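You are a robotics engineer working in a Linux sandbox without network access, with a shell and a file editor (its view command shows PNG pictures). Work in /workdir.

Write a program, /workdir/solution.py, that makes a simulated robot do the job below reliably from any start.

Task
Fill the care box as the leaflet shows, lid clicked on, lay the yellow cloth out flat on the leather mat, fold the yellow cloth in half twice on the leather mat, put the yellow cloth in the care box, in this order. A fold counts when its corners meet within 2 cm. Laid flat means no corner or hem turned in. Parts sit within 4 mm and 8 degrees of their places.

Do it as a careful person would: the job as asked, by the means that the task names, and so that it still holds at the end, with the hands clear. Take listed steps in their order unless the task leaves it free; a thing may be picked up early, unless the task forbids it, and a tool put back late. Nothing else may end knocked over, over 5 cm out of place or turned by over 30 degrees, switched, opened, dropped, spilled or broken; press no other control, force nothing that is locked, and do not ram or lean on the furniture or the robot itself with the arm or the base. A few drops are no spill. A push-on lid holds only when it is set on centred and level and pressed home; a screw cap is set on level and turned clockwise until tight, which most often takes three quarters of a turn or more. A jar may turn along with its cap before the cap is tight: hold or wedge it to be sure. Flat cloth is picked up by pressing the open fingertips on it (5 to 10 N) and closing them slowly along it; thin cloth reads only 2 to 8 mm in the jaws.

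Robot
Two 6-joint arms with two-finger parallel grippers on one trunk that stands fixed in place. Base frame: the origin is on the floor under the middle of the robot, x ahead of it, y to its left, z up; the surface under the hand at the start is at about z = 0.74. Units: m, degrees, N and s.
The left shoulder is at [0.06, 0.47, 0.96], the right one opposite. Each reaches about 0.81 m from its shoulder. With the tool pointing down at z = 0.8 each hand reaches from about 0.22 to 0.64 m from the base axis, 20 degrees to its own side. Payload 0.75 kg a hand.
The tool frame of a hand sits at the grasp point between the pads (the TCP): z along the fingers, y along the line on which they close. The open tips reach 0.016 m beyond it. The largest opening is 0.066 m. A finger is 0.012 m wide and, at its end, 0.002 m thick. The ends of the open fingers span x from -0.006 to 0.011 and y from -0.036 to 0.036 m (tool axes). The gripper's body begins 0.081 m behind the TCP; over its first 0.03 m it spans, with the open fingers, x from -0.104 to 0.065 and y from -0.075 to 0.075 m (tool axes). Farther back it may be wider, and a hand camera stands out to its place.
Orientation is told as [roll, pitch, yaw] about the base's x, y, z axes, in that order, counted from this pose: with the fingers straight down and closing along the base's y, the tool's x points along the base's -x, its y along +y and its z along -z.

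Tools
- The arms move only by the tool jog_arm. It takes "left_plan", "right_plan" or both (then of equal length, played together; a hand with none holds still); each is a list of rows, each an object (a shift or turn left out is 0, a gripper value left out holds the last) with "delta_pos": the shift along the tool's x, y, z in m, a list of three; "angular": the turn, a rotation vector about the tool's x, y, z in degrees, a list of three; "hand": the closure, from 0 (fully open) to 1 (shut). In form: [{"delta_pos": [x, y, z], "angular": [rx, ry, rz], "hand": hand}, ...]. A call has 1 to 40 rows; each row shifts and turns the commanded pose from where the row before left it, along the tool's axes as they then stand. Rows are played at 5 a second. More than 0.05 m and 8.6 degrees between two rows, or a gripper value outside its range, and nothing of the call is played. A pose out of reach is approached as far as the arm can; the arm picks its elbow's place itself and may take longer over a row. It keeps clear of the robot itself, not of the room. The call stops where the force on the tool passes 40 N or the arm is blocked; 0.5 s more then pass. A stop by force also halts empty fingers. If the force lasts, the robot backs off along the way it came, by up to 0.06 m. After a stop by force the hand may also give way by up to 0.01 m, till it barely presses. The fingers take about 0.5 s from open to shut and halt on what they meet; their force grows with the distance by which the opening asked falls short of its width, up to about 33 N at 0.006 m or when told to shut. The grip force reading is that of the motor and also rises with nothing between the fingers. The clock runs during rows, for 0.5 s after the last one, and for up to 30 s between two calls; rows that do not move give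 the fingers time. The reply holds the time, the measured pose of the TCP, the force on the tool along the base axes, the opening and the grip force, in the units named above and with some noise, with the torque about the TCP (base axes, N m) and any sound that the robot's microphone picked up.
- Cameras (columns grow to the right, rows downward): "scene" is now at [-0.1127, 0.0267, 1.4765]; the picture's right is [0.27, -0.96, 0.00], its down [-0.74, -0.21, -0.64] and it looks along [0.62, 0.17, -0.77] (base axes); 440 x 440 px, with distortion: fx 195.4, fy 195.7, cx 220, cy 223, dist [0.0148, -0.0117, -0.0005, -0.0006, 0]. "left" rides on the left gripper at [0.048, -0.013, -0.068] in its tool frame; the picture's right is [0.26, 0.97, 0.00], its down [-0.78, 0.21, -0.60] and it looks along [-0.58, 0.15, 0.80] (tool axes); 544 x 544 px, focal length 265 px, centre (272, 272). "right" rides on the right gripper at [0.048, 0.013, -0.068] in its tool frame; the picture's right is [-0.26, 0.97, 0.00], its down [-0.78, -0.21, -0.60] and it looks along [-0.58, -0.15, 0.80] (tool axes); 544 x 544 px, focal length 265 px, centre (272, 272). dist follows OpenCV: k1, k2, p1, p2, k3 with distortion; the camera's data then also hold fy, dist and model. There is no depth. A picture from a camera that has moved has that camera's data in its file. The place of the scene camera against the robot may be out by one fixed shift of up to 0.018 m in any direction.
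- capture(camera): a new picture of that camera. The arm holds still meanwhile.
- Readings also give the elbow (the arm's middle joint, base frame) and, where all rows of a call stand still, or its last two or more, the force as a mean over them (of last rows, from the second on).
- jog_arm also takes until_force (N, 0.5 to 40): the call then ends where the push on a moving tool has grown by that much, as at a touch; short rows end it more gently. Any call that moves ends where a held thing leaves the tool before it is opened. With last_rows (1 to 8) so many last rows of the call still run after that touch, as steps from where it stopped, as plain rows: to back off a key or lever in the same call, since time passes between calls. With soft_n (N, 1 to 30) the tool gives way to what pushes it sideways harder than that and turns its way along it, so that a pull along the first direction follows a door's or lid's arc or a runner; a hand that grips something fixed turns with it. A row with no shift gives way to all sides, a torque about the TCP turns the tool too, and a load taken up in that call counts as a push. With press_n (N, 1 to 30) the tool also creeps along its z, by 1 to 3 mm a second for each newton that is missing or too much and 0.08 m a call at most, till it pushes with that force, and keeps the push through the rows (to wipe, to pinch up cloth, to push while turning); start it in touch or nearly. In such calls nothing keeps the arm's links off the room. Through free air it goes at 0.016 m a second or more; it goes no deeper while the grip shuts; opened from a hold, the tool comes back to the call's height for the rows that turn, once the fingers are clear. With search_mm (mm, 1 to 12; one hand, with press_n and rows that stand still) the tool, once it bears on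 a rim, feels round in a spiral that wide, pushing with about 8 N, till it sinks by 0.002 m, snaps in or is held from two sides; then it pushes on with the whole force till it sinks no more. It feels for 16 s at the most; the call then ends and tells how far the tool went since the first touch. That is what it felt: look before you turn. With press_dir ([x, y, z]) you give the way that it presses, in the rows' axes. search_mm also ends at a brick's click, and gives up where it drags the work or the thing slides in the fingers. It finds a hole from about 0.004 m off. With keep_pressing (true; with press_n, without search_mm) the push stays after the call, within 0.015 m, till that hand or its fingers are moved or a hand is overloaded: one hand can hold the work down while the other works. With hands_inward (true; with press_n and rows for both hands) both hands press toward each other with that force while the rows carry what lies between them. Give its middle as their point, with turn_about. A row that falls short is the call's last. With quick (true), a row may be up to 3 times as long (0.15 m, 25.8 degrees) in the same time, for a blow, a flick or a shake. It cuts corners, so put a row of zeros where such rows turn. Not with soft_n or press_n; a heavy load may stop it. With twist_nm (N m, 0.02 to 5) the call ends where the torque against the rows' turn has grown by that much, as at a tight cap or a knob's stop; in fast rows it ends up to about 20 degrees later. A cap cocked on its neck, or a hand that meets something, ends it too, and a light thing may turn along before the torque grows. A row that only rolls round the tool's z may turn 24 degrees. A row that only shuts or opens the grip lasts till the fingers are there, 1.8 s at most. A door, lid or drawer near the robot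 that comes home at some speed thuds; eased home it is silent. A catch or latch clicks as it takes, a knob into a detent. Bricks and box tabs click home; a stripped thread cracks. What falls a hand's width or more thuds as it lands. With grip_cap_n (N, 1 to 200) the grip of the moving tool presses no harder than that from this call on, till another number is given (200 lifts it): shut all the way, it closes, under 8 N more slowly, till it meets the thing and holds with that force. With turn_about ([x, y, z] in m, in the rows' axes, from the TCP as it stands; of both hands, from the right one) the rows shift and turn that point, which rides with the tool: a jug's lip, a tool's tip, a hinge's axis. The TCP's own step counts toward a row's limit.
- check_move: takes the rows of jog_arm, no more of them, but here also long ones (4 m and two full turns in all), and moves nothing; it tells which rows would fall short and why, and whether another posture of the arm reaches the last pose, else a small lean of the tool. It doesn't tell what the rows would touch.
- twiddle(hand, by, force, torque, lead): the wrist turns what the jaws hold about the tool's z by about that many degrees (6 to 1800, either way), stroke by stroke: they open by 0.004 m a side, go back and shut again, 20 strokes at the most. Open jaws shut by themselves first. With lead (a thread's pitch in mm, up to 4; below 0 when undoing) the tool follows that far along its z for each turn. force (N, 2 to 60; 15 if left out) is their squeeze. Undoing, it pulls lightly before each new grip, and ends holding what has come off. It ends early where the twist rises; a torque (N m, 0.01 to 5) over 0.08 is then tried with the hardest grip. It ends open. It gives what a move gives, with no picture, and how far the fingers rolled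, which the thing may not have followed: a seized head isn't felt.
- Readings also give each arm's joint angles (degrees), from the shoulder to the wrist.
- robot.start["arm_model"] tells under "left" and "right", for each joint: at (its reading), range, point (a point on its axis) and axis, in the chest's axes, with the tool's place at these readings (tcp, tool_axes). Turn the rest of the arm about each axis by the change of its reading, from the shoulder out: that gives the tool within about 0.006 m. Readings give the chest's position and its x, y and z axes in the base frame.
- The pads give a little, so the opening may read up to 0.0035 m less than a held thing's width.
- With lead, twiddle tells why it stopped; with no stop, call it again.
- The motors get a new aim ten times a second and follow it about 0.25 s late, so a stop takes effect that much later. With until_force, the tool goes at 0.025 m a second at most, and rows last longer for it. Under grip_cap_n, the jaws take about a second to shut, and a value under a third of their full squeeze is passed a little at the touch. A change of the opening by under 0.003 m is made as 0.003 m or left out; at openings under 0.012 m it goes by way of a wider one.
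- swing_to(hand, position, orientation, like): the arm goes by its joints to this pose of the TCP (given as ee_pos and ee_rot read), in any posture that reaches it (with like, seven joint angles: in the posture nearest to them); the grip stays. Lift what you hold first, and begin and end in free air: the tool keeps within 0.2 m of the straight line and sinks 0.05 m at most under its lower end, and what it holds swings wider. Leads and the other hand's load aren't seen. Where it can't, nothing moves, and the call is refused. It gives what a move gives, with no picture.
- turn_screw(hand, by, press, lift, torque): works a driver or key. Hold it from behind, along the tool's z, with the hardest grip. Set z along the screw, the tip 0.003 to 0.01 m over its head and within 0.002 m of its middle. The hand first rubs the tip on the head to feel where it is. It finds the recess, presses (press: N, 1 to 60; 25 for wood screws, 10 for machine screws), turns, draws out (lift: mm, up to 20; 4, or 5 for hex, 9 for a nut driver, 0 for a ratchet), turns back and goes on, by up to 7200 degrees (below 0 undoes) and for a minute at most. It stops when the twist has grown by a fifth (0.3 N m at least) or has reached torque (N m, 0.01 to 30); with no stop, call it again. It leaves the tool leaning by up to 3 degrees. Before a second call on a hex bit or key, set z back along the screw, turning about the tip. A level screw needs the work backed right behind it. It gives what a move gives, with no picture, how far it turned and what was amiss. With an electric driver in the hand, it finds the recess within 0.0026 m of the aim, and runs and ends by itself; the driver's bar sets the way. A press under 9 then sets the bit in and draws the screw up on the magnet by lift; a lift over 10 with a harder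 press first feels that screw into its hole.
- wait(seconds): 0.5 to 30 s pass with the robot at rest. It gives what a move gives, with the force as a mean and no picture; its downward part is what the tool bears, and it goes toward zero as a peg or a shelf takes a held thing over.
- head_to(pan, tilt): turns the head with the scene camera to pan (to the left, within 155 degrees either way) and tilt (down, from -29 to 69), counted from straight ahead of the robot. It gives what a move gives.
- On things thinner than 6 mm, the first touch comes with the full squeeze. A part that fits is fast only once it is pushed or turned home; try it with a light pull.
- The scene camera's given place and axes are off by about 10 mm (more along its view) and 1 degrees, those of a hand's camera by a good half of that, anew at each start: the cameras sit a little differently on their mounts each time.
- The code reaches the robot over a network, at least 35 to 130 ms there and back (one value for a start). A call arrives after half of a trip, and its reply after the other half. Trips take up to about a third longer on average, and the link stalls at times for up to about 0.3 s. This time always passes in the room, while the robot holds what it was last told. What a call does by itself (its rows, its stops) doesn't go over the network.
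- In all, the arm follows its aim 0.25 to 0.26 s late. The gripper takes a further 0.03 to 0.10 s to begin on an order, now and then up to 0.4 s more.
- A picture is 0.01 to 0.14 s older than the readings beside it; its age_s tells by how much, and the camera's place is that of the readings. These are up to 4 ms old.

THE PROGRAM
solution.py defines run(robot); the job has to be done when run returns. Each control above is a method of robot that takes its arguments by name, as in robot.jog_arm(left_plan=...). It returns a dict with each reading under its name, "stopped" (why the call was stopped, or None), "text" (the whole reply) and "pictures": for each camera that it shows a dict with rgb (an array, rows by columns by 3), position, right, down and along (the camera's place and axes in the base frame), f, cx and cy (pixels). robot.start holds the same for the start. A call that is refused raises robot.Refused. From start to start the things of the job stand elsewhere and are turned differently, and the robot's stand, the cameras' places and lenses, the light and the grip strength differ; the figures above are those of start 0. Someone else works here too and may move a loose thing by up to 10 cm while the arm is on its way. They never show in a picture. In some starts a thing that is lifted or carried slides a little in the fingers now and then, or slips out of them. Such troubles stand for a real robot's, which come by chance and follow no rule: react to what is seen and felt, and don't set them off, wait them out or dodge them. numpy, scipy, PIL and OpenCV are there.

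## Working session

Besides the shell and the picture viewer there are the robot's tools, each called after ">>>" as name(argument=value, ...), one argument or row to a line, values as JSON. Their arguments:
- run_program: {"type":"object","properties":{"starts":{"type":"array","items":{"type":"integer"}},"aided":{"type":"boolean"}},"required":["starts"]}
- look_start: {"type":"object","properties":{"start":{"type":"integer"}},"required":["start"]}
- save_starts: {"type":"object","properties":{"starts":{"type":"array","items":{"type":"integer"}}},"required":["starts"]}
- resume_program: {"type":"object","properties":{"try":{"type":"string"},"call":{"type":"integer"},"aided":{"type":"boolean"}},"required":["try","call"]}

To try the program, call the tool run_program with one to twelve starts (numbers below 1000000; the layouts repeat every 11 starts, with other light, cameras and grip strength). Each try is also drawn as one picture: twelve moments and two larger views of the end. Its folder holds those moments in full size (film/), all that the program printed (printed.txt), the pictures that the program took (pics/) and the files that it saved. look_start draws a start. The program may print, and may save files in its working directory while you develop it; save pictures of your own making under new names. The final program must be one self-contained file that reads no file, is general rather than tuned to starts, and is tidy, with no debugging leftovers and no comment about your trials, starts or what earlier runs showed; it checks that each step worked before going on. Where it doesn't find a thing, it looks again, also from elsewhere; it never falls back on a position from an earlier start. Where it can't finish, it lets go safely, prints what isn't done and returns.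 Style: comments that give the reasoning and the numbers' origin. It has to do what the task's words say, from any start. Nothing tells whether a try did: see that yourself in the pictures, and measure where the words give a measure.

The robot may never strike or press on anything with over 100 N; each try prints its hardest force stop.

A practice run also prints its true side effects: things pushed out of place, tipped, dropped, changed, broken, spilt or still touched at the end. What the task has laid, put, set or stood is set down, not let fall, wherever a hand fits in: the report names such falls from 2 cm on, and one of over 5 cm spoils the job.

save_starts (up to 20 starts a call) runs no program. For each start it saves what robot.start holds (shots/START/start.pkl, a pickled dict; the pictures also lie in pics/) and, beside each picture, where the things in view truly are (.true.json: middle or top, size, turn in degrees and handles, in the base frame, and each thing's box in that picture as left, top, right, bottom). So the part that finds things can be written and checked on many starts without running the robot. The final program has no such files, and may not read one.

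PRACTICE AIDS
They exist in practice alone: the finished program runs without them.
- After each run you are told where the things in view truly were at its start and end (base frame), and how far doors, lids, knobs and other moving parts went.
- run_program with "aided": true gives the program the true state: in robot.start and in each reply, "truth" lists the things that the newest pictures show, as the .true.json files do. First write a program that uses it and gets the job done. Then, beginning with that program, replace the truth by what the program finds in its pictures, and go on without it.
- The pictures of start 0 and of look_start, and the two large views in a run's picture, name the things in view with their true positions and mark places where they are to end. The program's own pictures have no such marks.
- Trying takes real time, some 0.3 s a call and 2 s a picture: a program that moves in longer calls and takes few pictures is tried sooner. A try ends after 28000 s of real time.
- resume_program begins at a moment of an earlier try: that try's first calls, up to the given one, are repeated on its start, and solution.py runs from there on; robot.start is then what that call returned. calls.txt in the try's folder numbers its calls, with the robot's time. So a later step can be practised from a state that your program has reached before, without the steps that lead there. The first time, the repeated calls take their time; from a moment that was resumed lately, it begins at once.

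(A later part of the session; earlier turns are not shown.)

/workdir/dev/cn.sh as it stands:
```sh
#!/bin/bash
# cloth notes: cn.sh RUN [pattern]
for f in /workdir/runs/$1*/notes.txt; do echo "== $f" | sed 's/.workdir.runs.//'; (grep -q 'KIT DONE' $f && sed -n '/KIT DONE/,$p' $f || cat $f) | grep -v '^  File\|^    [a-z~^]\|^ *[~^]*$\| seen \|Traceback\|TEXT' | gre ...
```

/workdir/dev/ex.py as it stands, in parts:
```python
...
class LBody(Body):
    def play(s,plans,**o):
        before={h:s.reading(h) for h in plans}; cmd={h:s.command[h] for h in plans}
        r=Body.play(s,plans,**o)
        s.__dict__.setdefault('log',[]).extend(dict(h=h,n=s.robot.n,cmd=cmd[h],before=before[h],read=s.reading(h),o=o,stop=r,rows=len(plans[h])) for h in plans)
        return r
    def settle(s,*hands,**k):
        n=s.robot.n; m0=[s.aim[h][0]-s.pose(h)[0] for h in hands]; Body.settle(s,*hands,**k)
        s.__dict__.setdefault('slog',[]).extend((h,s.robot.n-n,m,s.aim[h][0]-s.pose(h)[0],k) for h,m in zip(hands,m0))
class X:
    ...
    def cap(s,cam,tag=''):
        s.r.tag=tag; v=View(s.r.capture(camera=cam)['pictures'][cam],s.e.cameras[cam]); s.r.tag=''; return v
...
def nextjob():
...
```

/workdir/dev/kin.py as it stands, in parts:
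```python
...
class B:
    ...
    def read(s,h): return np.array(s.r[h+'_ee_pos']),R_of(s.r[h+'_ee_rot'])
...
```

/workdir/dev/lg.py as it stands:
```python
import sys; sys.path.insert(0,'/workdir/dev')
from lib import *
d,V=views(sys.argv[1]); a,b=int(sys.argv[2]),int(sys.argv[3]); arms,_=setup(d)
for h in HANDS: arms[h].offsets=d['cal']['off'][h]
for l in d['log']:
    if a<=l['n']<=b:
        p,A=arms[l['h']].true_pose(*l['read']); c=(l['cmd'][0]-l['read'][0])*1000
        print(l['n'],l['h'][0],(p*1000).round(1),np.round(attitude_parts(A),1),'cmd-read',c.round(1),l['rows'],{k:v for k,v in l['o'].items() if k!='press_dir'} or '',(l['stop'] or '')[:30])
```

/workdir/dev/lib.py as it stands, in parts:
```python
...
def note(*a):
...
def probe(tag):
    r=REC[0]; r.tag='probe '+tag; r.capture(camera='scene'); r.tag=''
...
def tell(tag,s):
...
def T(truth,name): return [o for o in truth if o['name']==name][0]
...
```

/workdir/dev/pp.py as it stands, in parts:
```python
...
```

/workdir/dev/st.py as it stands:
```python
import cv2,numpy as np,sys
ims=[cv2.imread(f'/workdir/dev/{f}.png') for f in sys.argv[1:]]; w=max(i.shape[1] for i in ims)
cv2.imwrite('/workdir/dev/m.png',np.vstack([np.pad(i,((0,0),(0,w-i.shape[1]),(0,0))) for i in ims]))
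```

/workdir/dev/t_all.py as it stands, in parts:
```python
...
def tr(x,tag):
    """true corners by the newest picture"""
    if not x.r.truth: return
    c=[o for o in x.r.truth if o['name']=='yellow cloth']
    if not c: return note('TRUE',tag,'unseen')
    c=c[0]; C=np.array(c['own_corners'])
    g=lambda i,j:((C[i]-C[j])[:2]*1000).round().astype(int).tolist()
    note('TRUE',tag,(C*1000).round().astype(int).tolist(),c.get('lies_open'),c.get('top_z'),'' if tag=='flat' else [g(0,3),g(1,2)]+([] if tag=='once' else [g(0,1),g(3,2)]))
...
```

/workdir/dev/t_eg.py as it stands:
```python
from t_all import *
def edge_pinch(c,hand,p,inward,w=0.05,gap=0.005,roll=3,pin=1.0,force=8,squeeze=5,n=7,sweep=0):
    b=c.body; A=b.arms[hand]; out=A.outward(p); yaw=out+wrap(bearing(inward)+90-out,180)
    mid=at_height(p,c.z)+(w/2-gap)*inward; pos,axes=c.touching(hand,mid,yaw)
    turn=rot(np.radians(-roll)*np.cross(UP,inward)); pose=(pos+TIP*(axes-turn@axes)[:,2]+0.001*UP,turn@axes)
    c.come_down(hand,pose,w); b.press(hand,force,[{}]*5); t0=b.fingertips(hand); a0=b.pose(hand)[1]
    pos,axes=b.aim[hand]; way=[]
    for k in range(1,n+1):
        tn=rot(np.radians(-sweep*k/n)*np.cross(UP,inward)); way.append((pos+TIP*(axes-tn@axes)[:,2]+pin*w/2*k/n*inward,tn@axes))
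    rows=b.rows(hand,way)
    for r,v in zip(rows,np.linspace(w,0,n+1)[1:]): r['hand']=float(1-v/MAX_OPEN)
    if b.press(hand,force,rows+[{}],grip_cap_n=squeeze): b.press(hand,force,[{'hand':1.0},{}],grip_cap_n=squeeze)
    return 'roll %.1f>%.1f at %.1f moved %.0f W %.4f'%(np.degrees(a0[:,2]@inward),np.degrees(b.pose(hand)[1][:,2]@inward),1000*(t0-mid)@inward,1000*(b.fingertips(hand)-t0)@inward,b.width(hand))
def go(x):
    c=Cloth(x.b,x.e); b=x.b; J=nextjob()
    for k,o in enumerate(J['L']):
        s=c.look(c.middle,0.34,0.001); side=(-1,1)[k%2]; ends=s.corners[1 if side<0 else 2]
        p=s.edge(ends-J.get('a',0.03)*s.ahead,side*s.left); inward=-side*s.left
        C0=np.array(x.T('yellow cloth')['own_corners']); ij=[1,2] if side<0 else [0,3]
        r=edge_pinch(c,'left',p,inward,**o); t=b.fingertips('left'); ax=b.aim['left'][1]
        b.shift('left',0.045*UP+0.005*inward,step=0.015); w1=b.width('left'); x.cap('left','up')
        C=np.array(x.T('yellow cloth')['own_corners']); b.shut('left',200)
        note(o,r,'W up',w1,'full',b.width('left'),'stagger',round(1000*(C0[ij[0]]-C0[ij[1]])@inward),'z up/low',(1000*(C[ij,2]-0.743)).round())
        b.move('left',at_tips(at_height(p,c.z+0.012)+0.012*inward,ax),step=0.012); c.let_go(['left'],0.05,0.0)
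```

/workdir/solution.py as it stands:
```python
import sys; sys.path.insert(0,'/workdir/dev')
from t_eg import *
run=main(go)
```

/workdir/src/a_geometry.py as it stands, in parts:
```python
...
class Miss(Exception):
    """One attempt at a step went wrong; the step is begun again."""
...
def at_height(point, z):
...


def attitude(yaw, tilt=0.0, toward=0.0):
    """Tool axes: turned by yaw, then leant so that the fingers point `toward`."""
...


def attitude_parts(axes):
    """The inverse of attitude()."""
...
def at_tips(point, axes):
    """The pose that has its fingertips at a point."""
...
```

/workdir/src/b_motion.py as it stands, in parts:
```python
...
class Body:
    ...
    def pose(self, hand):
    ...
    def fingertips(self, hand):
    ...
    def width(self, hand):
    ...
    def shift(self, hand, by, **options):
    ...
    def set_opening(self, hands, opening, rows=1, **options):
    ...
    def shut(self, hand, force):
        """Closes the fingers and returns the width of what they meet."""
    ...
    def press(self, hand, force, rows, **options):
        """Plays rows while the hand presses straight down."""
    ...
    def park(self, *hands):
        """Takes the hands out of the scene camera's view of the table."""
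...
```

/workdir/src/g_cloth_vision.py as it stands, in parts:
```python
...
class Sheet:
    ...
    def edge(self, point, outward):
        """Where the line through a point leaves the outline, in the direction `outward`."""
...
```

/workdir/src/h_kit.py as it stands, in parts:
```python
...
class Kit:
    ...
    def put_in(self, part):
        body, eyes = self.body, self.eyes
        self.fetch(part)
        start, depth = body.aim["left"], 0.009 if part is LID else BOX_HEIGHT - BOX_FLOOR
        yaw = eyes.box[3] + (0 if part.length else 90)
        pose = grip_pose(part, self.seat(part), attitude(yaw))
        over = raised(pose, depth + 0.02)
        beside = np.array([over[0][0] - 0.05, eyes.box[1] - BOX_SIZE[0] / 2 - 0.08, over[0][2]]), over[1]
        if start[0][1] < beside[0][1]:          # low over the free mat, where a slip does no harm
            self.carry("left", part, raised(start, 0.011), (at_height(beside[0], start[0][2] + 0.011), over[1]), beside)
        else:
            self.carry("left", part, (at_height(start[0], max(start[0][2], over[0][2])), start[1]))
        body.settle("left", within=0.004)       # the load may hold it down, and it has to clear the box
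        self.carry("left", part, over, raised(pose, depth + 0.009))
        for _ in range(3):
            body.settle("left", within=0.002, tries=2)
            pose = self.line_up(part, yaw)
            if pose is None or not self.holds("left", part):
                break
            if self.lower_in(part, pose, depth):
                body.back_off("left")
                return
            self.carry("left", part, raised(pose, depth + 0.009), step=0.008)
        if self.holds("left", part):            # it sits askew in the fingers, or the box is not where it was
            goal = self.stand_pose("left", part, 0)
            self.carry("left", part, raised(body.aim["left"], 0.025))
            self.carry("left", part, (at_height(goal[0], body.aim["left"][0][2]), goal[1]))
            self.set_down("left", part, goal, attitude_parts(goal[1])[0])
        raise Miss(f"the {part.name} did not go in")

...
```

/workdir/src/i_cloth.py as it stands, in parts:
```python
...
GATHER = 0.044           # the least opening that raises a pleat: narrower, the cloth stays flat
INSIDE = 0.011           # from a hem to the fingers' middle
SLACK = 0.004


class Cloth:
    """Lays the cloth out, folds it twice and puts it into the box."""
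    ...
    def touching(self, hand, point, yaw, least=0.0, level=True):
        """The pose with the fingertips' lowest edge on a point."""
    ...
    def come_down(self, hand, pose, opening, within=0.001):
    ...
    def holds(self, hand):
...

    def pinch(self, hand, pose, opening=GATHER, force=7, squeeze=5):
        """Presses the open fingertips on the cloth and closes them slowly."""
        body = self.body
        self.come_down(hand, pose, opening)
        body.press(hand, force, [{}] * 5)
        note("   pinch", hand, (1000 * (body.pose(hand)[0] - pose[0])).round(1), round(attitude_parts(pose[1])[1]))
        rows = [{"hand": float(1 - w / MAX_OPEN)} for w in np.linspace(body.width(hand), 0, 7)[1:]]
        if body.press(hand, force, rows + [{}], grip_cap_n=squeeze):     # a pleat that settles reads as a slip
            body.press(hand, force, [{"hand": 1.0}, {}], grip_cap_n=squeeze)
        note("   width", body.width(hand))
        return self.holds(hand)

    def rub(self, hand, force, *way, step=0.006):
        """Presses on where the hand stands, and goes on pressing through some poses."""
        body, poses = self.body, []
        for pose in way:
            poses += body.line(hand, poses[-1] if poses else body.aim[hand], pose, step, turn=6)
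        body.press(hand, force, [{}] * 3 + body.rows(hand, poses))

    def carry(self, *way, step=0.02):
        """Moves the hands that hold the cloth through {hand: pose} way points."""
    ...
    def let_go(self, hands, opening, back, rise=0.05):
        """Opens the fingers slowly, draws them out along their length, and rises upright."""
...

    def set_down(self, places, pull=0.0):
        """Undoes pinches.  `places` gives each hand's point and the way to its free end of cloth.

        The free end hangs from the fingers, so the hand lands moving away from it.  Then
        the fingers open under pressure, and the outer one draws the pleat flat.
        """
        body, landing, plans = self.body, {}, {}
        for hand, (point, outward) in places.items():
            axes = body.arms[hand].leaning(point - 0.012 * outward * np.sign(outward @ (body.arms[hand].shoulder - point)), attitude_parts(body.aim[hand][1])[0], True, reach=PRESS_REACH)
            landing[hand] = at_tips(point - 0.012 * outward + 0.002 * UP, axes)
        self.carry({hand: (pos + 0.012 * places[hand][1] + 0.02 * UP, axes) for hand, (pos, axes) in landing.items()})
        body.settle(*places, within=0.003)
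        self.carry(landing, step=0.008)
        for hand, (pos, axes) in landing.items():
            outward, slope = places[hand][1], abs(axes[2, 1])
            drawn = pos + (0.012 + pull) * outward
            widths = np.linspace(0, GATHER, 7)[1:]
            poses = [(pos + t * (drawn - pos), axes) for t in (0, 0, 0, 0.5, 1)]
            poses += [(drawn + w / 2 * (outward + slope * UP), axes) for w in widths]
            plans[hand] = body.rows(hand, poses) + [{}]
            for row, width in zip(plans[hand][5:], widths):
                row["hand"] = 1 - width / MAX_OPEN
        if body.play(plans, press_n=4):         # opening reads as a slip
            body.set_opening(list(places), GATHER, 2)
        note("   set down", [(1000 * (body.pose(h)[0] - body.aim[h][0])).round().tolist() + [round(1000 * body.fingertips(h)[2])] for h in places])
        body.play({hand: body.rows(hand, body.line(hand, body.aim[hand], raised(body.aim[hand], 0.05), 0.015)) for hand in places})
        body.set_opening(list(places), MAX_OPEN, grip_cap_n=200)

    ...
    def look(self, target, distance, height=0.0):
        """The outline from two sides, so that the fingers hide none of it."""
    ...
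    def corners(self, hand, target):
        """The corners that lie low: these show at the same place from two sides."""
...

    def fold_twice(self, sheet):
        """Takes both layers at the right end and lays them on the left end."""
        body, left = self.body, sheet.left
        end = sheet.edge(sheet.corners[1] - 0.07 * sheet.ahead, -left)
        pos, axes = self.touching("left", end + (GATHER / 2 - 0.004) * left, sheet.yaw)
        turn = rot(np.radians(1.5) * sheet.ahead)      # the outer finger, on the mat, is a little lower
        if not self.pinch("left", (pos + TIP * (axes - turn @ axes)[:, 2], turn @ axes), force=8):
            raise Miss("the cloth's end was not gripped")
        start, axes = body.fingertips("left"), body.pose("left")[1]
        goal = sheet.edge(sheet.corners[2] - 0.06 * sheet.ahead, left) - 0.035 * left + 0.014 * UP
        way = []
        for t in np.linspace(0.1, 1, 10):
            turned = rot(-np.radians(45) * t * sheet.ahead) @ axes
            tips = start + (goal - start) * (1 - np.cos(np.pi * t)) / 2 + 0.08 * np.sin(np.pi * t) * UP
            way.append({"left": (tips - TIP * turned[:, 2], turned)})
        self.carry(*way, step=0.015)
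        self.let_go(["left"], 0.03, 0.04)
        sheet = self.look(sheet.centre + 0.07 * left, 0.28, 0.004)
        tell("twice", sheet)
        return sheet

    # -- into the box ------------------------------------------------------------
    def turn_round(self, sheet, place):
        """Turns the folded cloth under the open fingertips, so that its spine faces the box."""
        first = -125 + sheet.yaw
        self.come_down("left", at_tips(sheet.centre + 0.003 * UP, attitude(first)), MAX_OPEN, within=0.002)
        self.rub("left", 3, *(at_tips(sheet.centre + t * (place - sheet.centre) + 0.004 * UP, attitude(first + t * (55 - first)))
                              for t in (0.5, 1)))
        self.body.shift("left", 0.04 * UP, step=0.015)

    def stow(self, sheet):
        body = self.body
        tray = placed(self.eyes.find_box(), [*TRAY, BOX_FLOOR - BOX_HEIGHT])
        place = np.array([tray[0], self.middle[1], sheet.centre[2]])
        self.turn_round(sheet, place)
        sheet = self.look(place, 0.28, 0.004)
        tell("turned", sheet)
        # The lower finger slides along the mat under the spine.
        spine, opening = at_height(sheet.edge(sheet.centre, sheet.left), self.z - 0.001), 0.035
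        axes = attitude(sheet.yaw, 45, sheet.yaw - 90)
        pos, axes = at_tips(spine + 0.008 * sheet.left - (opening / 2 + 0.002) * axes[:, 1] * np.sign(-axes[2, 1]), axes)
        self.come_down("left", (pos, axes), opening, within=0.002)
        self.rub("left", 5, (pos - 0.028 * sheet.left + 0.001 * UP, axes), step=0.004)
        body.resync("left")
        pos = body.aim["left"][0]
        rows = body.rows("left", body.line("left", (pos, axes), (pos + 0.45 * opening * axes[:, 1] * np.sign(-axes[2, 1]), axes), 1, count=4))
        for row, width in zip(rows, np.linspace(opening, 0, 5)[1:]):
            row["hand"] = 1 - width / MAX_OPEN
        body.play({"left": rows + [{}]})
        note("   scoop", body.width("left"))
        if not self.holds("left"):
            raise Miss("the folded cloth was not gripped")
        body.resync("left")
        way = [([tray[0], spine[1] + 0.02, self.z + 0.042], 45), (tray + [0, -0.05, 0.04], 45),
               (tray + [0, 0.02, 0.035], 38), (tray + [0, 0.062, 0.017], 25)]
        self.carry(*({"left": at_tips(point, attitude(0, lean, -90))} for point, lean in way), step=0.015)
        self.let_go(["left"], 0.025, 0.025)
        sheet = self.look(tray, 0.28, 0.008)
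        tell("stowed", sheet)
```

View /workdir/dev/m.png

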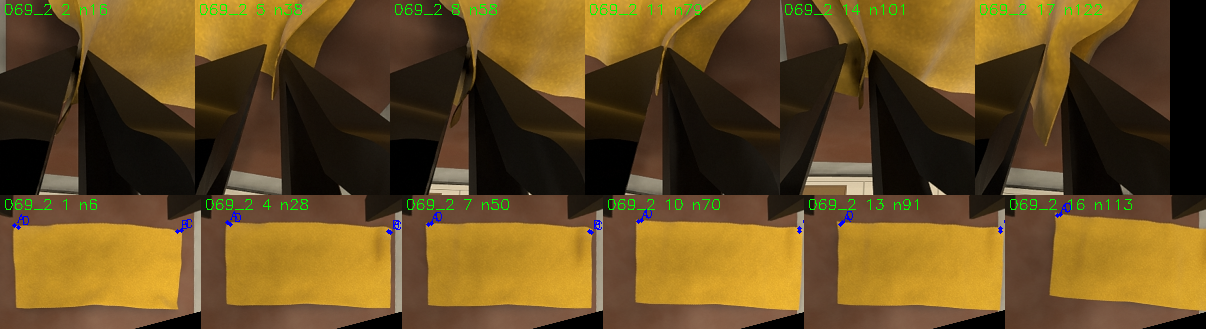

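```bash
cd /workdir; python - <<'E'
p='dev/t_eg.py'; s=open(p).read()
s=s.replace("squeeze=5,","squeeze=15,").replace("""    if b.press(hand,force,rows+[{}],grip_cap_n=squeeze): b.press(hand,force,[{'hand':1.0},{}],grip_cap_n=squeeze)
""","""    b.press(hand,force,rows+[{}],grip_cap_n=squeeze); W=[b.width(hand)]
    if W[0]>0.006: b.press(hand,force,[{'hand':1.0},{},{}],grip_cap_n=squeeze); W.append(b.width(hand))
""").replace("W %.4f'%","W %s'%").replace(",b.width(hand))\ndef go",",W)\ndef go")
s=s.replace("b.shut('left',200)","").replace(",'full',b.width('left')","").replace("0.012)+0.012*inward","0.012)+0.025*inward")
open(p,'w').write(s)
E
echo "L=[dict(),dict(),dict(roll=5),dict(roll=5),dict(roll=3,sweep=8),dict(roll=3,sweep=8)]" > dev/queue.txt
```

```text
(no output)
```

>>> resume_program(
  try="068_start2",
  call=400,
  aided=true,
)

```text
start 2: the program ran to its end; ended at 718 s after 118 calls; force stops 0; side effects: none; picture: runs/070_start2/film.png
truly, at the start (base frame, m): care box middle [0.457, 0.382, 0.753], turned 84.0 degrees; polish tin middle [0.476, -0.088, 0.759], turned -104.0 degrees; polish brush middle [0.615, -0.075, 0.757], turned -3.0 degrees; polish tin lid middle [0.607, -0.167, 0.745], turned 68.0 degrees; yellow cloth middle [0.389, -0.132, 0.758], its own corners [[0.358, -0.022, 0.741], [0.364, -0.124, 0.741], [0.49, -0.229, 0.741], [0.319, -0.151, 0.741]], 24% lying open; leather mat top [0.455, 0.195, 0.742], turned -90.0 degrees; care box top [0.494, 0.378, 0.747], turned 84.0 degrees; drip pan middle [0.315, -0.26, 0.745], turned -90.0 degrees; drip pan middle [0.41, -0.26, 0.745], turned -90.0 degrees; drip pan middle [0.5, -0.307, 0.745], turned -90.0 degrees; drip pan middle [0.315, -0.355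, 0.745], turned -90.0 degrees; drip pan middle [0.41, -0.355, 0.745], turned -90.0 degrees; short candle arm middle [0.585, -0.32, 0.767], turned -90.0 degrees
truly, at the end (base frame, m): care box middle [0.442, 0.503, 0.751], turned -91.0 degrees; polish brush middle [0.546, 0.458, 0.762], turned 90.0 degrees; polish tin lid middle [0.548, 0.568, 0.78], turned 146.0 degrees; yellow cloth middle [0.421, 0.201, 0.744], its own corners [[0.49, 0.331, 0.764], [0.486, 0.058, 0.744], [0.486, 0.054, 0.743], [0.484, 0.328, 0.756]], 49% lying open; leather mat top [0.455, 0.195, 0.742], turned -90.0 degrees; care box top [0.405, 0.504, 0.745], turned -91.0 degrees; care kit leaflet middle [0.798, 0.187, 0.873], turned -89.0 degrees; drip pan middle [0.315, -0.355, 0.745], turned -90.0 degrees; drip pan middle [0.41, -0.355, 0.745], turned -90.0 degrees; long candle arm middle [0.31, -0.595, 0.769], turned -90.0 degrees; drip pan middle [0.315, -0.26, 0.745], turned -90.0 degrees; drip pan middle [0.41, -0.26, 0.745], turned -90.0 degrees; drip pan middle [0.5, -0.307, 0.745], turned -90.0 degrees; candlestick foot middle [0.49, -0.595, 0.819], turned -90.0 degrees; short candle arm middle [0.585, -0.32, 0.767], turned -90.0 degrees
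JOB L=[dict(),dict(),dict(roll=5),dict(roll=5),dict(roll=3,sweep=8),dict(roll=3,sweep=8)]
```

```bash
cd /workdir; dev/cn.sh 070 . 200; python dev/pp.py 070 'up' 6 150 150 450 450 0.65; cp dev/m.png dev/m1.png; python dev/tv.py 070 'look look' 6 0.3 0.0 0.54 0.36 0.0018; python dev/st.py m1 m
```

```text
== 070_start2/notes.txt
16 {} roll 2.4>0.5 at -3.0 moved 14 W [0.0026] W up 0.0024 stagger 8 z up/low [49. 21.]
35 {} roll 3.0>3.2 at 0.4 moved 22 W [0.0024] W up 0.0026 stagger -6 z up/low [43. 44.]
55 {'roll': 5} roll 4.8>3.2 at -1.7 moved 11 W [0.0024] W up 0.0024 stagger 11 z up/low [47. 21.]
75 {'roll': 5} roll 5.0>5.0 at 1.3 moved 22 W [0.0029] W up 0.0029 stagger -5 z up/low [51. 48.]
94 {'roll': 3, 'sweep': 8} roll 2.8>10.3 at -0.9 moved 16 W [0.0026] W up 0.0024 stagger 7 z up/low [54. 29.]
114 {'roll': 3, 'sweep': 8} roll 2.9>11.2 at -0.2 moved 25 W [0.0032] W up 0.003 stagger 1 z up/low [51. 48.]
6
6
```

View /workdir/dev/m.png

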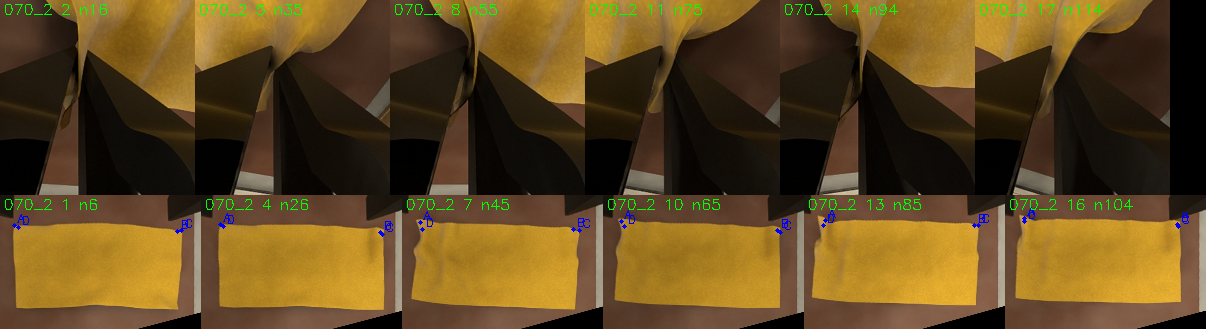

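```bash
cd /workdir; python dev/lg.py 068_start2 113 120 | cut -c1-150; python - <<'E'
import cv2,numpy as np
a=cv2.imread('/workdir/runs/068_start2/film/11_630s.png'); f=cv2.imread('/workdir/runs/068_start2/film.png'); print(a.shape,f.shape)
cv2.imwrite('/workdir/dev/m.png',cv2.resize(f[f.shape[0]*3//5:],None,fx=0.7,fy=0.7))
E
```

```text
113 l [438.4 273.6 801.6] [ -8.3  44.3 -98.1] cmd-read [ -5.4   0.5 -11.6] 9  
114 l [435.6 274.1 781.8] [ -7.9  44.2 -98.6] cmd-read [-1.  -0.1 -9.1] 1  
115 l [435.5 273.4 779.1] [ -8.9  44.8 -98.6] cmd-read [-2.6  0.2 -8.8] 1  
116 l [433.9 273.8 768.5] [ -9.   44.9 -98.8] cmd-read [-0.6  0.3 -9.8] 2  
117 l [429.5 247.2 767.2] [ -9.   44.9 -98.8] cmd-read [-1.1 -1.5 -8.7] 10 {'press_n': 5} 
118 l [431.4 254.3 758.4] [ -9.   44.8 -99. ] cmd-read [ 0.7  4.1 -2.3] 5  
119 l [418.  556.6 770.6] [ -0.2  28.2 -91.1] cmd-read [ 2.6 16.7  8.4] 24  stopped in row 24 (left hand):
(400, 640, 3) (1000, 1280, 3)
```

View /workdir/dev/m.png

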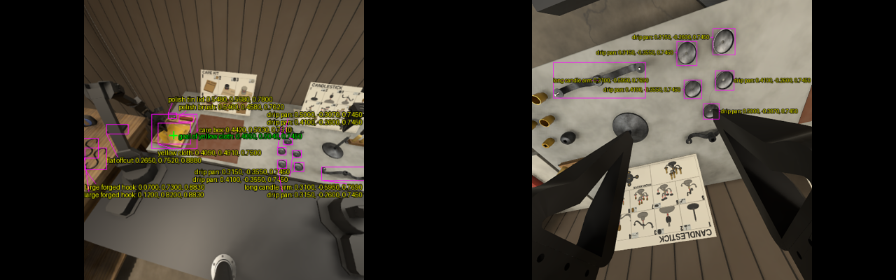

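```bash
cd /workdir; sed -n 1,40p src/d_things.py; grep -h "JOB" runs/049*/printed.txt runs/05[01]*/printed.txt; for r in 049 050 051; do grep -hE 'gaps|cloth \[|^W|scoop|spin' runs/${r}_*/printed.txt | cut -c1-150 | tail -7; echo; done
```

```text
# ----------------------------------------------------------------------------
# The things of the job.  Sizes were measured in close pictures.
# ----------------------------------------------------------------------------
TABLE_Z = 0.74                                 # as told; refined by the survey
MAT_SIZE, MAT_THICK = np.array([0.39, 0.365]), 0.002
BOX_SIZE, BOX_HEIGHT, BOX_FLOOR = np.array([0.216, 0.29]), 0.022, 0.004
POCKET, POCKET_RADIUS = np.array([-0.0657, 0.105]), 0.0268       # in the box's own axes
SLOT, SLOT_SIZE = np.array([0.0435, 0.105]), np.array([0.1076, 0.0256])
TRAY, TRAY_SIZE = np.array([0.0, -0.037]), np.array([0.204, 0.204])

MAT_EDGES = rectangle((0, 0), MAT_SIZE, 0.0, 0.012)
BOX_EDGES = rectangle((0, 0), BOX_SIZE, 0.0, 0.01)
RECESS_EDGES = [np.concatenate(part) for part in zip(
    circle(POCKET, POCKET_RADIUS, 0.0, 32), rectangle(SLOT, SLOT_SIZE, 0.0, 0.008),
    rectangle(TRAY, TRAY_SIZE, 0.0, 0.014))]


def frame(values):
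    """Place and axes from x, y, z, yaw and, if given, a small lean about x and y."""
    lean = rot(np.radians([values[4], values[5], 0])) if len(values) > 4 else np.eye(3)
    return np.array(values[:3]), lean @ about_z(values[3])


def placed(values, points):
    pos, axes = frame(values)
    points = np.asarray(points, float)
    if points.shape[-1] == 2:
        points = np.concatenate([points, 0 * points[..., :1]], -1)
    return pos + points @ axes.T


class Edges:
    """Edge points of a thing, in its own axes, and where a picture shows them."""

    def __init__(self, *parts):
        self.points, self.pixels, self.normals = (np.concatenate(p) for p in zip(*parts))

    def misses(self, view, values):
        return ((view.project(placed(values, self.points)) - self.pixels) * self.normals).sum(1)

JOB t='A'
JOB t='B'
JOB p=3
scoop  [-4. -0.  0.] [7.6, -14.8, 8.7]
W 0.01
9 way cloth [[460, 575, 776], [463, 598, 778], [467, 604, 788], [458, 571, 779]] 0.08 0.93 
11 way cloth [[463, 597, 753], [450, 635, 747], [454, 634, 755], [442, 572, 745]] 0.22 0.801 
13 way cloth [[481, 559, 751], [470, 580, 746], [472, 573, 746], [470, 535, 746]] 0.25 0.768 
21 in cloth [[482, 555, 750], [470, 576, 746], [473, 569, 746], [471, 530, 746]] 0.25 0.767 
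gaps [[11, 25], [-3, 7], [12, -21], [2, 39]]

W 0.01
10 way cloth [[360, 203, 782], [369, 187, 785], [357, 183, 798], [361, 205, 792]] 0.07 0.939 
13 way cloth [[421, 168, 772], [412, 178, 773], [433, 198, 786], [408, 137, 789]] 0.09 0.928 
15 way cloth [[471, 432, 746], [423, 411, 747], [392, 404, 746], [493, 471, 747]] 0.17 0.825 
17 way cloth [[470, 440, 746], [424, 417, 746], [396, 410, 746], [494, 480, 748]] 0.18 0.799 
25 in cloth [[469, 441, 746], [424, 417, 746], [396, 408, 746], [493, 482, 747]] 0.18 0.797 
gaps [[-24, -41], [28, 9], [45, 24], [-97, -74]]

gaps [[-8, -3], [0, -6], [-17, 12], [9, -9]]
scoop  [  4. -12.   1.] [-12.1, 9.4, 16.5]
W 0.0045
20 way cloth [[325, 342, 743], [342, 335, 744], [340, 341, 746], [333, 345, 743]] 0.24 0.79 
22 way cloth [[327, 438, 746], [341, 434, 751], [339, 441, 751], [334, 438, 746]] 0.25 0.771 
30 in cloth [[330, 429, 746], [344, 427, 751], [341, 434, 751], [337, 430, 746]] 0.27 0.762 
gaps [[-7, -1], [3, -7], [-14, 2], [4, 4]]
```

```bash
cd /workdir; python - <<'E'
p='src/i_cloth.py'; s=open(p).read()
a=s.index("    def pinch(self"); b=s.index("    def rub(")
s=s[:a]+'''    def pinch(self, hand, pose, opening=GATHER, shift=np.zeros(3)):
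        """Presses the open fingertips on the cloth and closes them slowly, while the hand shifts."""
        body = self.body
        self.come_down(hand, pose, opening)
        body.press(hand, 7, [{}] * 5)
        note("   pinch", hand, (1000 * (body.pose(hand)[0] - pose[0])).round(1), round(attitude_parts(pose[1])[1]))
        pos, axes = body.aim[hand]
        rows = body.rows(hand, [(pos + t * shift, axes) for t in np.linspace(0, 1, 8)[1:]])
        for row, width in zip(rows, np.linspace(opening, 0, 8)[1:]):
            row["hand"] = 1 - width / MAX_OPEN
        body.press(hand, 7, rows + [{}], grip_cap_n=SQUEEZE)
        if body.width(hand) > 0.006:            # a pleat that settles reads as a slip, and ends the call
            body.press(hand, 7, [{"hand": 1.0}, {}, {}], grip_cap_n=SQUEEZE)
        note("   width", body.width(hand))
        return self.holds(hand)

'''+s[b:]
s=s.replace("SLACK = 0.004\n","SLACK = 0.004\nSQUEEZE = 15             # well over the friction of the pressed fingertips\n")
a=s.index("    def fold_twice("); b=s.index("    # -- into the box")
s=s[:a]+'''    def fold_twice(self, sheet):
        """Takes both layers at the right end and lays them on the left end.

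        A pinch from above takes the upper layer only.  So one finger stands still on
        the cloth, and the other, a little lower, ploughs both hems up from the mat.
        """
        body, left, opening = self.body, sheet.left, 0.05
        end = sheet.edge(sheet.corners[1] - self.a * sheet.ahead, -left)
        pos, axes = self.touching("left", end + (opening / 2 - 0.005) * left + 0.001 * UP, sheet.yaw)
        turn = rot(np.radians(4) * sheet.ahead)
        if not self.pinch("left", (pos + TIP * (axes - turn @ axes)[:, 2], turn @ axes), opening, 0.6 * opening * left):
            raise Miss("the cloth's end was not gripped")
        start, axes = body.fingertips("left"), body.pose("left")[1]
        held = (start - end) @ left - 0.005
        note("   held", held)
        goal = sheet.edge(sheet.corners[2] - (self.a - self.bias) * sheet.ahead, left) - held * left + 0.014 * UP
        way = []
        for t in np.linspace(0.1, 1, 10):
            turned = rot(-np.radians(45) * t * sheet.ahead) @ axes
            tips = start + (goal - start) * (1 - np.cos(np.pi * t)) / 2 + self.H * np.sin(np.pi * t) * UP
            way.append({"left": (tips - TIP * turned[:, 2], turned)})
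        self.carry(*way[:5], step=0.015)
        probe("mid")
        self.carry(*way[5:], step=0.015)
        probe("end")
        self.let_go(["left"], 0.03, 0.04)
        sheet = self.look(sheet.centre + 0.07 * left, 0.28, 0.004)
        tell("twice", sheet)
        return sheet

    a, bias, H = 0.05, 0.0, 0.08

'''+s[b:]
a=s.index("        way = [([tray[0], spine[1] + 0.02"); b=s.index('        self.let_go(["left"], 0.025, 0.025)')
s=s[:a]+'''        way = [[tray[0], spine[1] + 0.02, self.z + 0.042], tray + [0, -0.05, 0.04], tray + [0, 0.02, 0.035], tray + [0, 0.055, 0.017]]
        self.carry(*({"left": self.trailing(point)} for point in way), step=0.015)
        probe("in")
'''+s[b:]
s=s.replace("    def stow(self","""    def trailing(self, point):
        \"\"\"The pose that leans back over the dragged cloth as far as the side bench leaves room.\"\"\"
        room = self.eyes.mat[1] + BENCH_BEYOND_MAT - point[1]
        lean = np.radians(np.arange(45, 4, -1))
        clear = 0.146 * np.sin(lean) + 0.078 * np.cos(lean) < room        # the far corner of the gripper's body
        return at_tips(point, attitude(0, np.degrees(lean[clear.argmax() if clear.any() else -1]), -90))

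    def stow(self""")
open(p,'w').write(s)
E
cat > dev/t_f2.py <<'E'
from t_all import *
def go(x):
    c=Cloth(x.b,x.e); b=x.b; J=nextjob(); c.__dict__.update(J)
    s=c.look(c.middle,0.34,0.001); tell('once',s); s=c.fold_twice(s); tr(x,'twice')
    if J.get('stow'): c.stow(s); tr(x,'in')
    b.park()
E
echo "stow=1" > dev/queue.txt; sed -i 's/t_eg/t_f2/' solution.py
```

```text
(no output)
```

>>> resume_program(
  try="068_start2",
  call=400,
  aided=true,
)

```text
start 2: the program ran to its end; ended at 592 s after 27 calls; force stops 0; side effects: none; picture: runs/071_start2/film.png
truly, at the start (base frame, m): care box middle [0.457, 0.382, 0.753], turned 84.0 degrees; polish tin middle [0.476, -0.088, 0.759], turned -104.0 degrees; polish brush middle [0.615, -0.075, 0.757], turned -3.0 degrees; polish tin lid middle [0.607, -0.167, 0.745], turned 68.0 degrees; yellow cloth middle [0.389, -0.132, 0.758], its own corners [[0.358, -0.022, 0.741], [0.364, -0.124, 0.741], [0.49, -0.229, 0.741], [0.319, -0.151, 0.741]], 24% lying open; leather mat top [0.455, 0.195, 0.742], turned -90.0 degrees; care box top [0.494, 0.378, 0.747], turned 84.0 degrees; drip pan middle [0.315, -0.26, 0.745], turned -90.0 degrees; drip pan middle [0.41, -0.26, 0.745], turned -90.0 degrees; drip pan middle [0.5, -0.307, 0.745], turned -90.0 degrees; drip pan middle [0.315, -0.355, 0.745], turned -90.0 degrees; drip pan middle [0.41, -0.355, 0.745], turned -90.0 degrees; short candle arm middle [0.585, -0.32, 0.767], turned -90.0 degrees
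truly, at the end (base frame, m): care box middle [0.442, 0.503, 0.751], turned -91.0 degrees; polish brush middle [0.546, 0.458, 0.762], turned 90.0 degrees; polish tin lid middle [0.548, 0.568, 0.78], turned 146.0 degrees; yellow cloth middle [0.408, 0.277, 0.746], its own corners [[0.476, 0.339, 0.743], [0.462, 0.361, 0.746], [0.466, 0.352, 0.753], [0.473, 0.332, 0.743]], 28% lying open; leather mat top [0.455, 0.195, 0.742], turned -90.0 degrees; care box top [0.405, 0.504, 0.745], turned -91.0 degrees; drip pan middle [0.315, -0.355, 0.745], turned -90.0 degrees; drip pan middle [0.41, -0.355, 0.745], turned -90.0 degrees; long candle arm middle [0.31, -0.595, 0.769], turned -90.0 degrees; drip pan middle [0.315, -0.26, 0.745], turned -90.0 degrees; drip pan middle [0.41, -0.26, 0.745], turned -90.0 degrees; drip pan middle [0.5, -0.307, 0.745], turned -90.0 degrees; candlestick foot middle [0.49, -0.595, 0.819], turned -90.0 degrees; short candle arm middle [0.585, -0.32, 0.767], turned -90.0 degrees; care kit leaflet middle [0.798, 0.187, 0.873], turned -89.0 degrees
JOB stow=1
TypeError("'int' object is not callable")
```

```bash
cd /workdir; dev/cn.sh 071 . 200; python dev/tv.py 071 'look look' 4 0.28 0.08 0.56 0.64 0.0014
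```

```text
== 071_start2/notes.txt
6 once 0.491 [137, 298, 145, 288] [326, 324] [96, 107, 97, 100] [412, 186] 0 TRUE 0.51 z756 [8, 8]
13    pinch left [ 0.5 -0.1 -0.5] 4
14    width 0.0026
14    held 0.031747906328208224
16    P mid [[476, 337, 743], [433, 197, 843], [449, 193, 834], [473, 330, 743]] 0.32
18    P end [[475, 338, 748], [433, 322, 786], [448, 314, 780], [473, 332, 743]] 0.24
27 twice 0.258 [147, 156, 120, 159] [202, 210] [98, 101, 111, 100] [413, 277] 0 TRUE 0.28 z763 [8, 10, 16, 21, 26, 31]
27 TRUE twice [[476, 339, 743], [462, 361, 746], [466, 352, 753], [473, 332, 743]] 0.28 0.763 [[3, 7], [-4, 9], [14, -22], [7, -20]]
TypeError: 'int' object is not callable
2
```

View /workdir/dev/m.png

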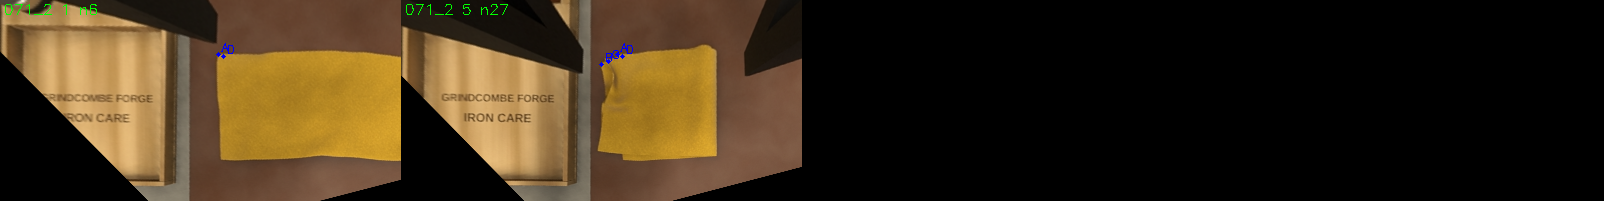

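```bash
cd /workdir; python - <<'E'
p='src/i_cloth.py'; s=open(p).read()
s=s.replace("turned = rot(-np.radians(45) * t * sheet.ahead) @ axes","turned = rot(-np.radians(self.lean + 4) * t * sheet.ahead) @ axes")
s=s.replace("- held * left + 0.014 * UP","- self.L * left + 0.012 * UP")
s=s.replace('''        self.let_go(["left"], 0.03, 0.04)
        sheet = self.look(sheet.centre + 0.07''','''        body.settle("left", within=0.002, tries=2)
        self.unhand("left", left, 0.055)
        sheet = self.look(sheet.centre + 0.07''')
s=s.replace("a, bias, H = 0.05, 0.0, 0.08","a, bias, H, lean, L = 0.05, 0.005, 0.08, 25, 0.04")
s=s.replace("    def set_down(self, places",'''    def unhand(self, hand, outward, opening):
        """Lets go of a hem that stands up between leaning fingers.

        The lower finger backs away level, so that the hem slides down its face and is not dragged.
        """
        body = self.body
        pos, axes = body.aim[hand]
        apart = axes[:, 1] * np.sign(axes[:, 1] @ outward)
        widths = np.linspace(0, opening, 7)[1:]
        rows = body.rows(hand, [(pos + w / 2 * (apart - 2 * apart[2] * UP), axes) for w in widths])
        for row, width in zip(rows, widths):
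            row["hand"] = 1 - width / MAX_OPEN
        if body.play({hand: rows + [{}]}):      # opening reads as a slip
            note("   unhand stopped")
            body.set_opening([hand], opening, 2)
        body.shift(hand, 0.05 * UP, step=0.015)
        body.set_opening([hand], MAX_OPEN, grip_cap_n=200)

    def set_down(self, places''')
open(p,'w').write(s)
E
sed -i "s/J.get('stow')/J.get('go')/" dev/t_f2.py; echo "go=1" > dev/queue.txt
```

```text
(no output)
```

>>> resume_program(
  try="068_start2",
  call=400,
  aided=true,
)

```text
start 2: the program ran to its end; ended at 662 s after 65 calls; force stops 2, the hardest at 40 N; side effects: none; picture: runs/072_start2/film.png
truly, at the start (base frame, m): care box middle [0.457, 0.382, 0.753], turned 84.0 degrees; polish tin middle [0.476, -0.088, 0.759], turned -104.0 degrees; polish brush middle [0.615, -0.075, 0.757], turned -3.0 degrees; polish tin lid middle [0.607, -0.167, 0.745], turned 68.0 degrees; yellow cloth middle [0.389, -0.132, 0.758], its own corners [[0.358, -0.022, 0.741], [0.364, -0.124, 0.741], [0.49, -0.229, 0.741], [0.319, -0.151, 0.741]], 24% lying open; leather mat top [0.455, 0.195, 0.742], turned -90.0 degrees; care box top [0.494, 0.378, 0.747], turned 84.0 degrees; drip pan middle [0.315, -0.26, 0.745], turned -90.0 degrees; drip pan middle [0.41, -0.26, 0.745], turned -90.0 degrees; drip pan middle [0.5, -0.307, 0.745], turned -90.0 degrees; drip pan middle [0.315, -0.355, 0.745], turned -90.0 degrees; drip pan middle [0.41, -0.355, 0.745], turned -90.0 degrees; short candle arm middle [0.585, -0.32, 0.767], turned -90.0 degrees
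truly, at the end (base frame, m): care box middle [0.442, 0.503, 0.751], turned -91.0 degrees; polish tin middle [0.548, 0.568, 0.764], turned -43.0 degrees; polish brush middle [0.546, 0.458, 0.762], turned 90.0 degrees; polish tin lid middle [0.548, 0.568, 0.78], turned 146.0 degrees; yellow cloth middle [0.41, 0.462, 0.753], its own corners [[0.348, 0.366, 0.748], [0.382, 0.369, 0.772], [0.333, 0.549, 0.746], [0.351, 0.372, 0.746]], 35% lying open; leather mat top [0.455, 0.195, 0.742], turned -90.0 degrees; care box top [0.405, 0.504, 0.745], turned -91.0 degrees; flat offcut middle [0.265, 0.752, 0.888], turned -173.0 degrees; drip pan middle [0.315, -0.355, 0.745], turned -90.0 degrees; drip pan middle [0.41, -0.355, 0.745], turned -90.0 degrees; long candle arm middle [0.31, -0.595, 0.769], turned -90.0 degrees; drip pan middle [0.315, -0.26, 0.745], turned -90.0 degrees; drip pan middle [0.41, -0.26, 0.745], turned -90.0 degrees; drip pan middle [0.5, -0.307, 0.745], turned -90.0 degrees; large forged hook middle [0.07, 0.73, 0.883], turned -172.0 degrees; candlestick foot middle [0.49, -0.595, 0.819], turned -90.0 degrees
JOB go=1
```

```bash
cd /workdir; dev/cn.sh 072 . 200; python dev/tv.py 072 'twice look|stow look' 3 0.28 0.08 0.56 0.64 0.0015
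```

```text
== 072_start2/notes.txt
6 once 0.491 [137, 298, 145, 288] [326, 324] [96, 107, 97, 100] [412, 186] 0 TRUE 0.51 z756 [8, 8]
13    pinch left [ 1.8 -2.2 -0.5] 4
15    width 0.0091
15    held 0.03386921084411548
17    P mid [[476, 336, 743], [449, 185, 838], [463, 40, 744], [473, 329, 743]] 0.44
19    P end [[476, 336, 743], [450, 302, 788], [509, 108, 743], [473, 329, 743]] 0.35
30 twice 0.326 [183, 227, 144, 140] [197, 281] [146, 56, 95, 100] [421, 232] 8 TRUE 0.36 z784 [8, 17, 21, 223, 228, 230]
30 TRUE twice [[477, 336, 745], [457, 330, 757], [511, 109, 743], [474, 329, 743]] 0.36 0.784 [[3, 7], [-54, 221], [20, 6], [-37, 220]]
47 turned 0.344 [142, 173, 154, 221] [205, 280] [100, 104, 171, 105] [403, 184] -24 TRUE 0.37 z776 [6, 37, 40, 217, 223, 226]
53    scoop 0.0019
55    P in [[350, 361, 748], [386, 364, 770], [337, 542, 745], [353, 366, 746]] 0.33
56 STOP 56 in row 2 (left hand): the force on the tool passed its limit at 40 N (the readings
57 STOP 57 in row 5 (left hand): the force on the tool passed its limit at 40 N (the readings
64 stowed 0.315 [189, 119, 183, 166] [217, 248] [13, 112, 131, 102] [420, 466] -7 TRUE 0.35 z781 [7, 31, 34, 178, 184, 187]
64 TRUE in [[348, 366, 748], [382, 369, 772], [333, 549, 746], [351, 372, 746]] 0.35 0.781 [[-3, -6], [49, -180], [-34, -3], [18, -177]]
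3
```

View /workdir/dev/m.png

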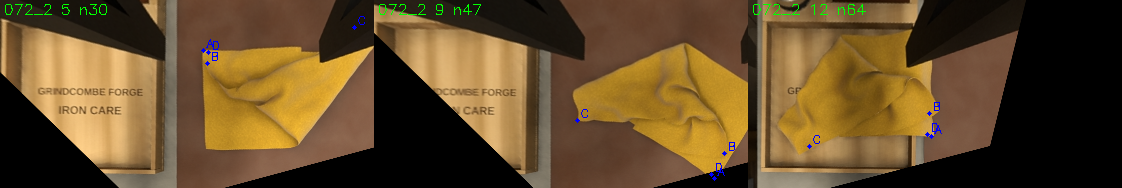

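```bash
cd /workdir; cat > dev/t_ip.py <<'E'
from t_all import *
def go(x):
    c=Cloth(x.b,x.e); b=x.b; J=nextjob()
    for k,o in enumerate(J['L']):
        s=c.look(c.middle,0.34,0.001); side=(-1,1)[k%2]; ends=s.corners[1 if side<0 else 2]; inward=-side*s.left; w=o.get('w',0.05)
        ij=[1,2] if side<0 else [0,3]
        if o['t']=='across':
            p=s.edge(ends-0.03*s.ahead,side*s.left)+(w/2+0.014)*inward; yaw=s.yaw; out=-inward
        else:
            p=s.edge(ends-(w/2+0.012)*s.ahead,side*s.left)+0.016*inward; yaw=s.yaw-90; out=s.ahead
        c.pinch('left',c.touching('left',at_height(p,c.z+0.002),yaw),w)
        b.shift('left',0.06*UP,step=0.015); x.cap('left','up'); C=np.array(x.T('yellow cloth')['own_corners'])
        note(o,'W up',b.width('left'),'z up/low',(1000*(C[ij,2]-0.743)).round())
        c.set_down({'left':(at_height(p,c.z+0.002)-0.022*out,out)})
E
echo "L=[dict(t='across'),dict(t='across'),dict(t='along'),dict(t='along'),dict(t='across',w=.064),dict(t='across',w=.064)]" > dev/queue.txt; sed -i 's/t_f2/t_ip/' solution.py; python dev/lg.py 072_start2 11 16 | cut -c1-150; python dev/lg.py 071_start2 12 15 | cut -c1-150
```

```text
11 l [426.6  54.3 771.6] [-0.2  4.2 91.9] cmd-read [ 3.5 -1.5 14.8] 1  
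12 l [428.3  51.4 766.6] [-0.1  3.4 84.5] cmd-read [-0.7  4.4 -4.8] 2  
13 l [428.5  50.8 759.5] [-0.5  3.3 83.5] cmd-read [-0.9  5.   2.4] 5 {'press_n': 7} 
14 l [427.6  71.6 759.3] [-0.6  2.4 50.9] cmd-read [ 2.4 12.8 12.4] 8 {'press_n': 7, 'grip_cap_n': 15} 
15 l [427.9  72.4 759.2] [-0.5  2.4 54.4] cmd-read [ 2.1 12.  12.2] 3 {'press_n': 7, 'grip_cap_n': 15} 
16 l [430.3 188.4 822.7] [  0.1  12.8 -84.2] cmd-read [ 2.1  2.2 29.7] 13  
12 l [427.1  53.4 765.4] [-0.2  3.7 87.6] cmd-read [-0.8  2.4 -4.1] 2  
13 l [427.3  52.9 759.5] [-0.6  3.6 87. ] cmd-read [-1.   2.9  1.8] 5 {'press_n': 7} 
14 l [427.3  70.3 759.3] [-1.2  2.6 49.3] cmd-read [ 2.3 13.7 12.8] 8 {'press_n': 7, 'grip_cap_n': 15} 
15 l [427.  193.6 824.6] [ -0.8  20.5 -84.7] cmd-read [ 1.8  2.3 27.8] 13  
```

>>> resume_program(
  try="068_start2",
  call=400,
  aided=true,
)

```text
start 2: the program ran to its end; ended at 749 s after 132 calls; force stops 0; side effects: none; picture: runs/073_start2/film.png
truly, at the start (base frame, m): care box middle [0.457, 0.382, 0.753], turned 84.0 degrees; polish tin middle [0.476, -0.088, 0.759], turned -104.0 degrees; polish brush middle [0.615, -0.075, 0.757], turned -3.0 degrees; polish tin lid middle [0.607, -0.167, 0.745], turned 68.0 degrees; yellow cloth middle [0.389, -0.132, 0.758], its own corners [[0.358, -0.022, 0.741], [0.364, -0.124, 0.741], [0.49, -0.229, 0.741], [0.319, -0.151, 0.741]], 24% lying open; leather mat top [0.455, 0.195, 0.742], turned -90.0 degrees; care box top [0.494, 0.378, 0.747], turned 84.0 degrees; drip pan middle [0.315, -0.26, 0.745], turned -90.0 degrees; drip pan middle [0.41, -0.26, 0.745], turned -90.0 degrees; drip pan middle [0.5, -0.307, 0.745], turned -90.0 degrees; drip pan middle [0.315, -0.355, 0.745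], turned -90.0 degrees; drip pan middle [0.41, -0.355, 0.745], turned -90.0 degrees; short candle arm middle [0.585, -0.32, 0.767], turned -90.0 degrees
truly, at the end (base frame, m): care box middle [0.442, 0.503, 0.751], turned -91.0 degrees; polish brush middle [0.546, 0.458, 0.762], turned 90.0 degrees; polish tin lid middle [0.548, 0.568, 0.78], turned 146.0 degrees; yellow cloth middle [0.443, 0.227, 0.749], its own corners [[0.477, 0.207, 0.762], [0.498, 0.106, 0.75], [0.509, 0.107, 0.752], [0.497, 0.331, 0.747]], 37% lying open; leather mat top [0.455, 0.195, 0.742], turned -90.0 degrees; care box top [0.405, 0.504, 0.745], turned -91.0 degrees; care kit leaflet middle [0.798, 0.187, 0.873], turned -89.0 degrees; drip pan middle [0.315, -0.355, 0.745], turned -90.0 degrees; drip pan middle [0.41, -0.355, 0.745], turned -90.0 degrees; long candle arm middle [0.31, -0.595, 0.769], turned -90.0 degrees; drip pan middle [0.315, -0.26, 0.745], turned -90.0 degrees; drip pan middle [0.41, -0.26, 0.745], turned -90.0 degrees; drip pan middle [0.5, -0.307, 0.745], turned -90.0 degrees; candlestick foot middle [0.49, -0.595, 0.819], turned -90.0 degrees; short candle arm middle [0.585, -0.32, 0.767], turned -90.0 degrees
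JOB L=[dict(t='across'),dict(t='across'),dict(t='along'),dict(t='along'),dict(t='across',w=.064),dict(t='across',w=.064)]
```

```bash
cd /workdir; dev/cn.sh 073 'W up|STOP|Err|Miss' 200; python dev/pp.py 073 'up' 6 120 100 470 450 0.55; cp dev/m.png dev/m1.png; python dev/tv.py 073 'look look' 6 0.3 0.0 0.54 0.36 0.0018; python dev/st.py m1 m
```

```text
== 073_start2/notes.txt
16 {'t': 'across'} W up 0.0021 z up/low [51. 40.]
38 {'t': 'across'} W up 0.0102 z up/low [43.  0.]
58 {'t': 'along'} W up 0.0034 z up/low [36. 19.]
79 {'t': 'along'} W up 0.0022 z up/low [59. 44.]
102 {'t': 'across', 'w': 0.064} W up 0.0029 z up/low [41. 45.]
123 {'t': 'across', 'w': 0.064} W up 0.0019 z up/low [36. 29.]
6
6
```

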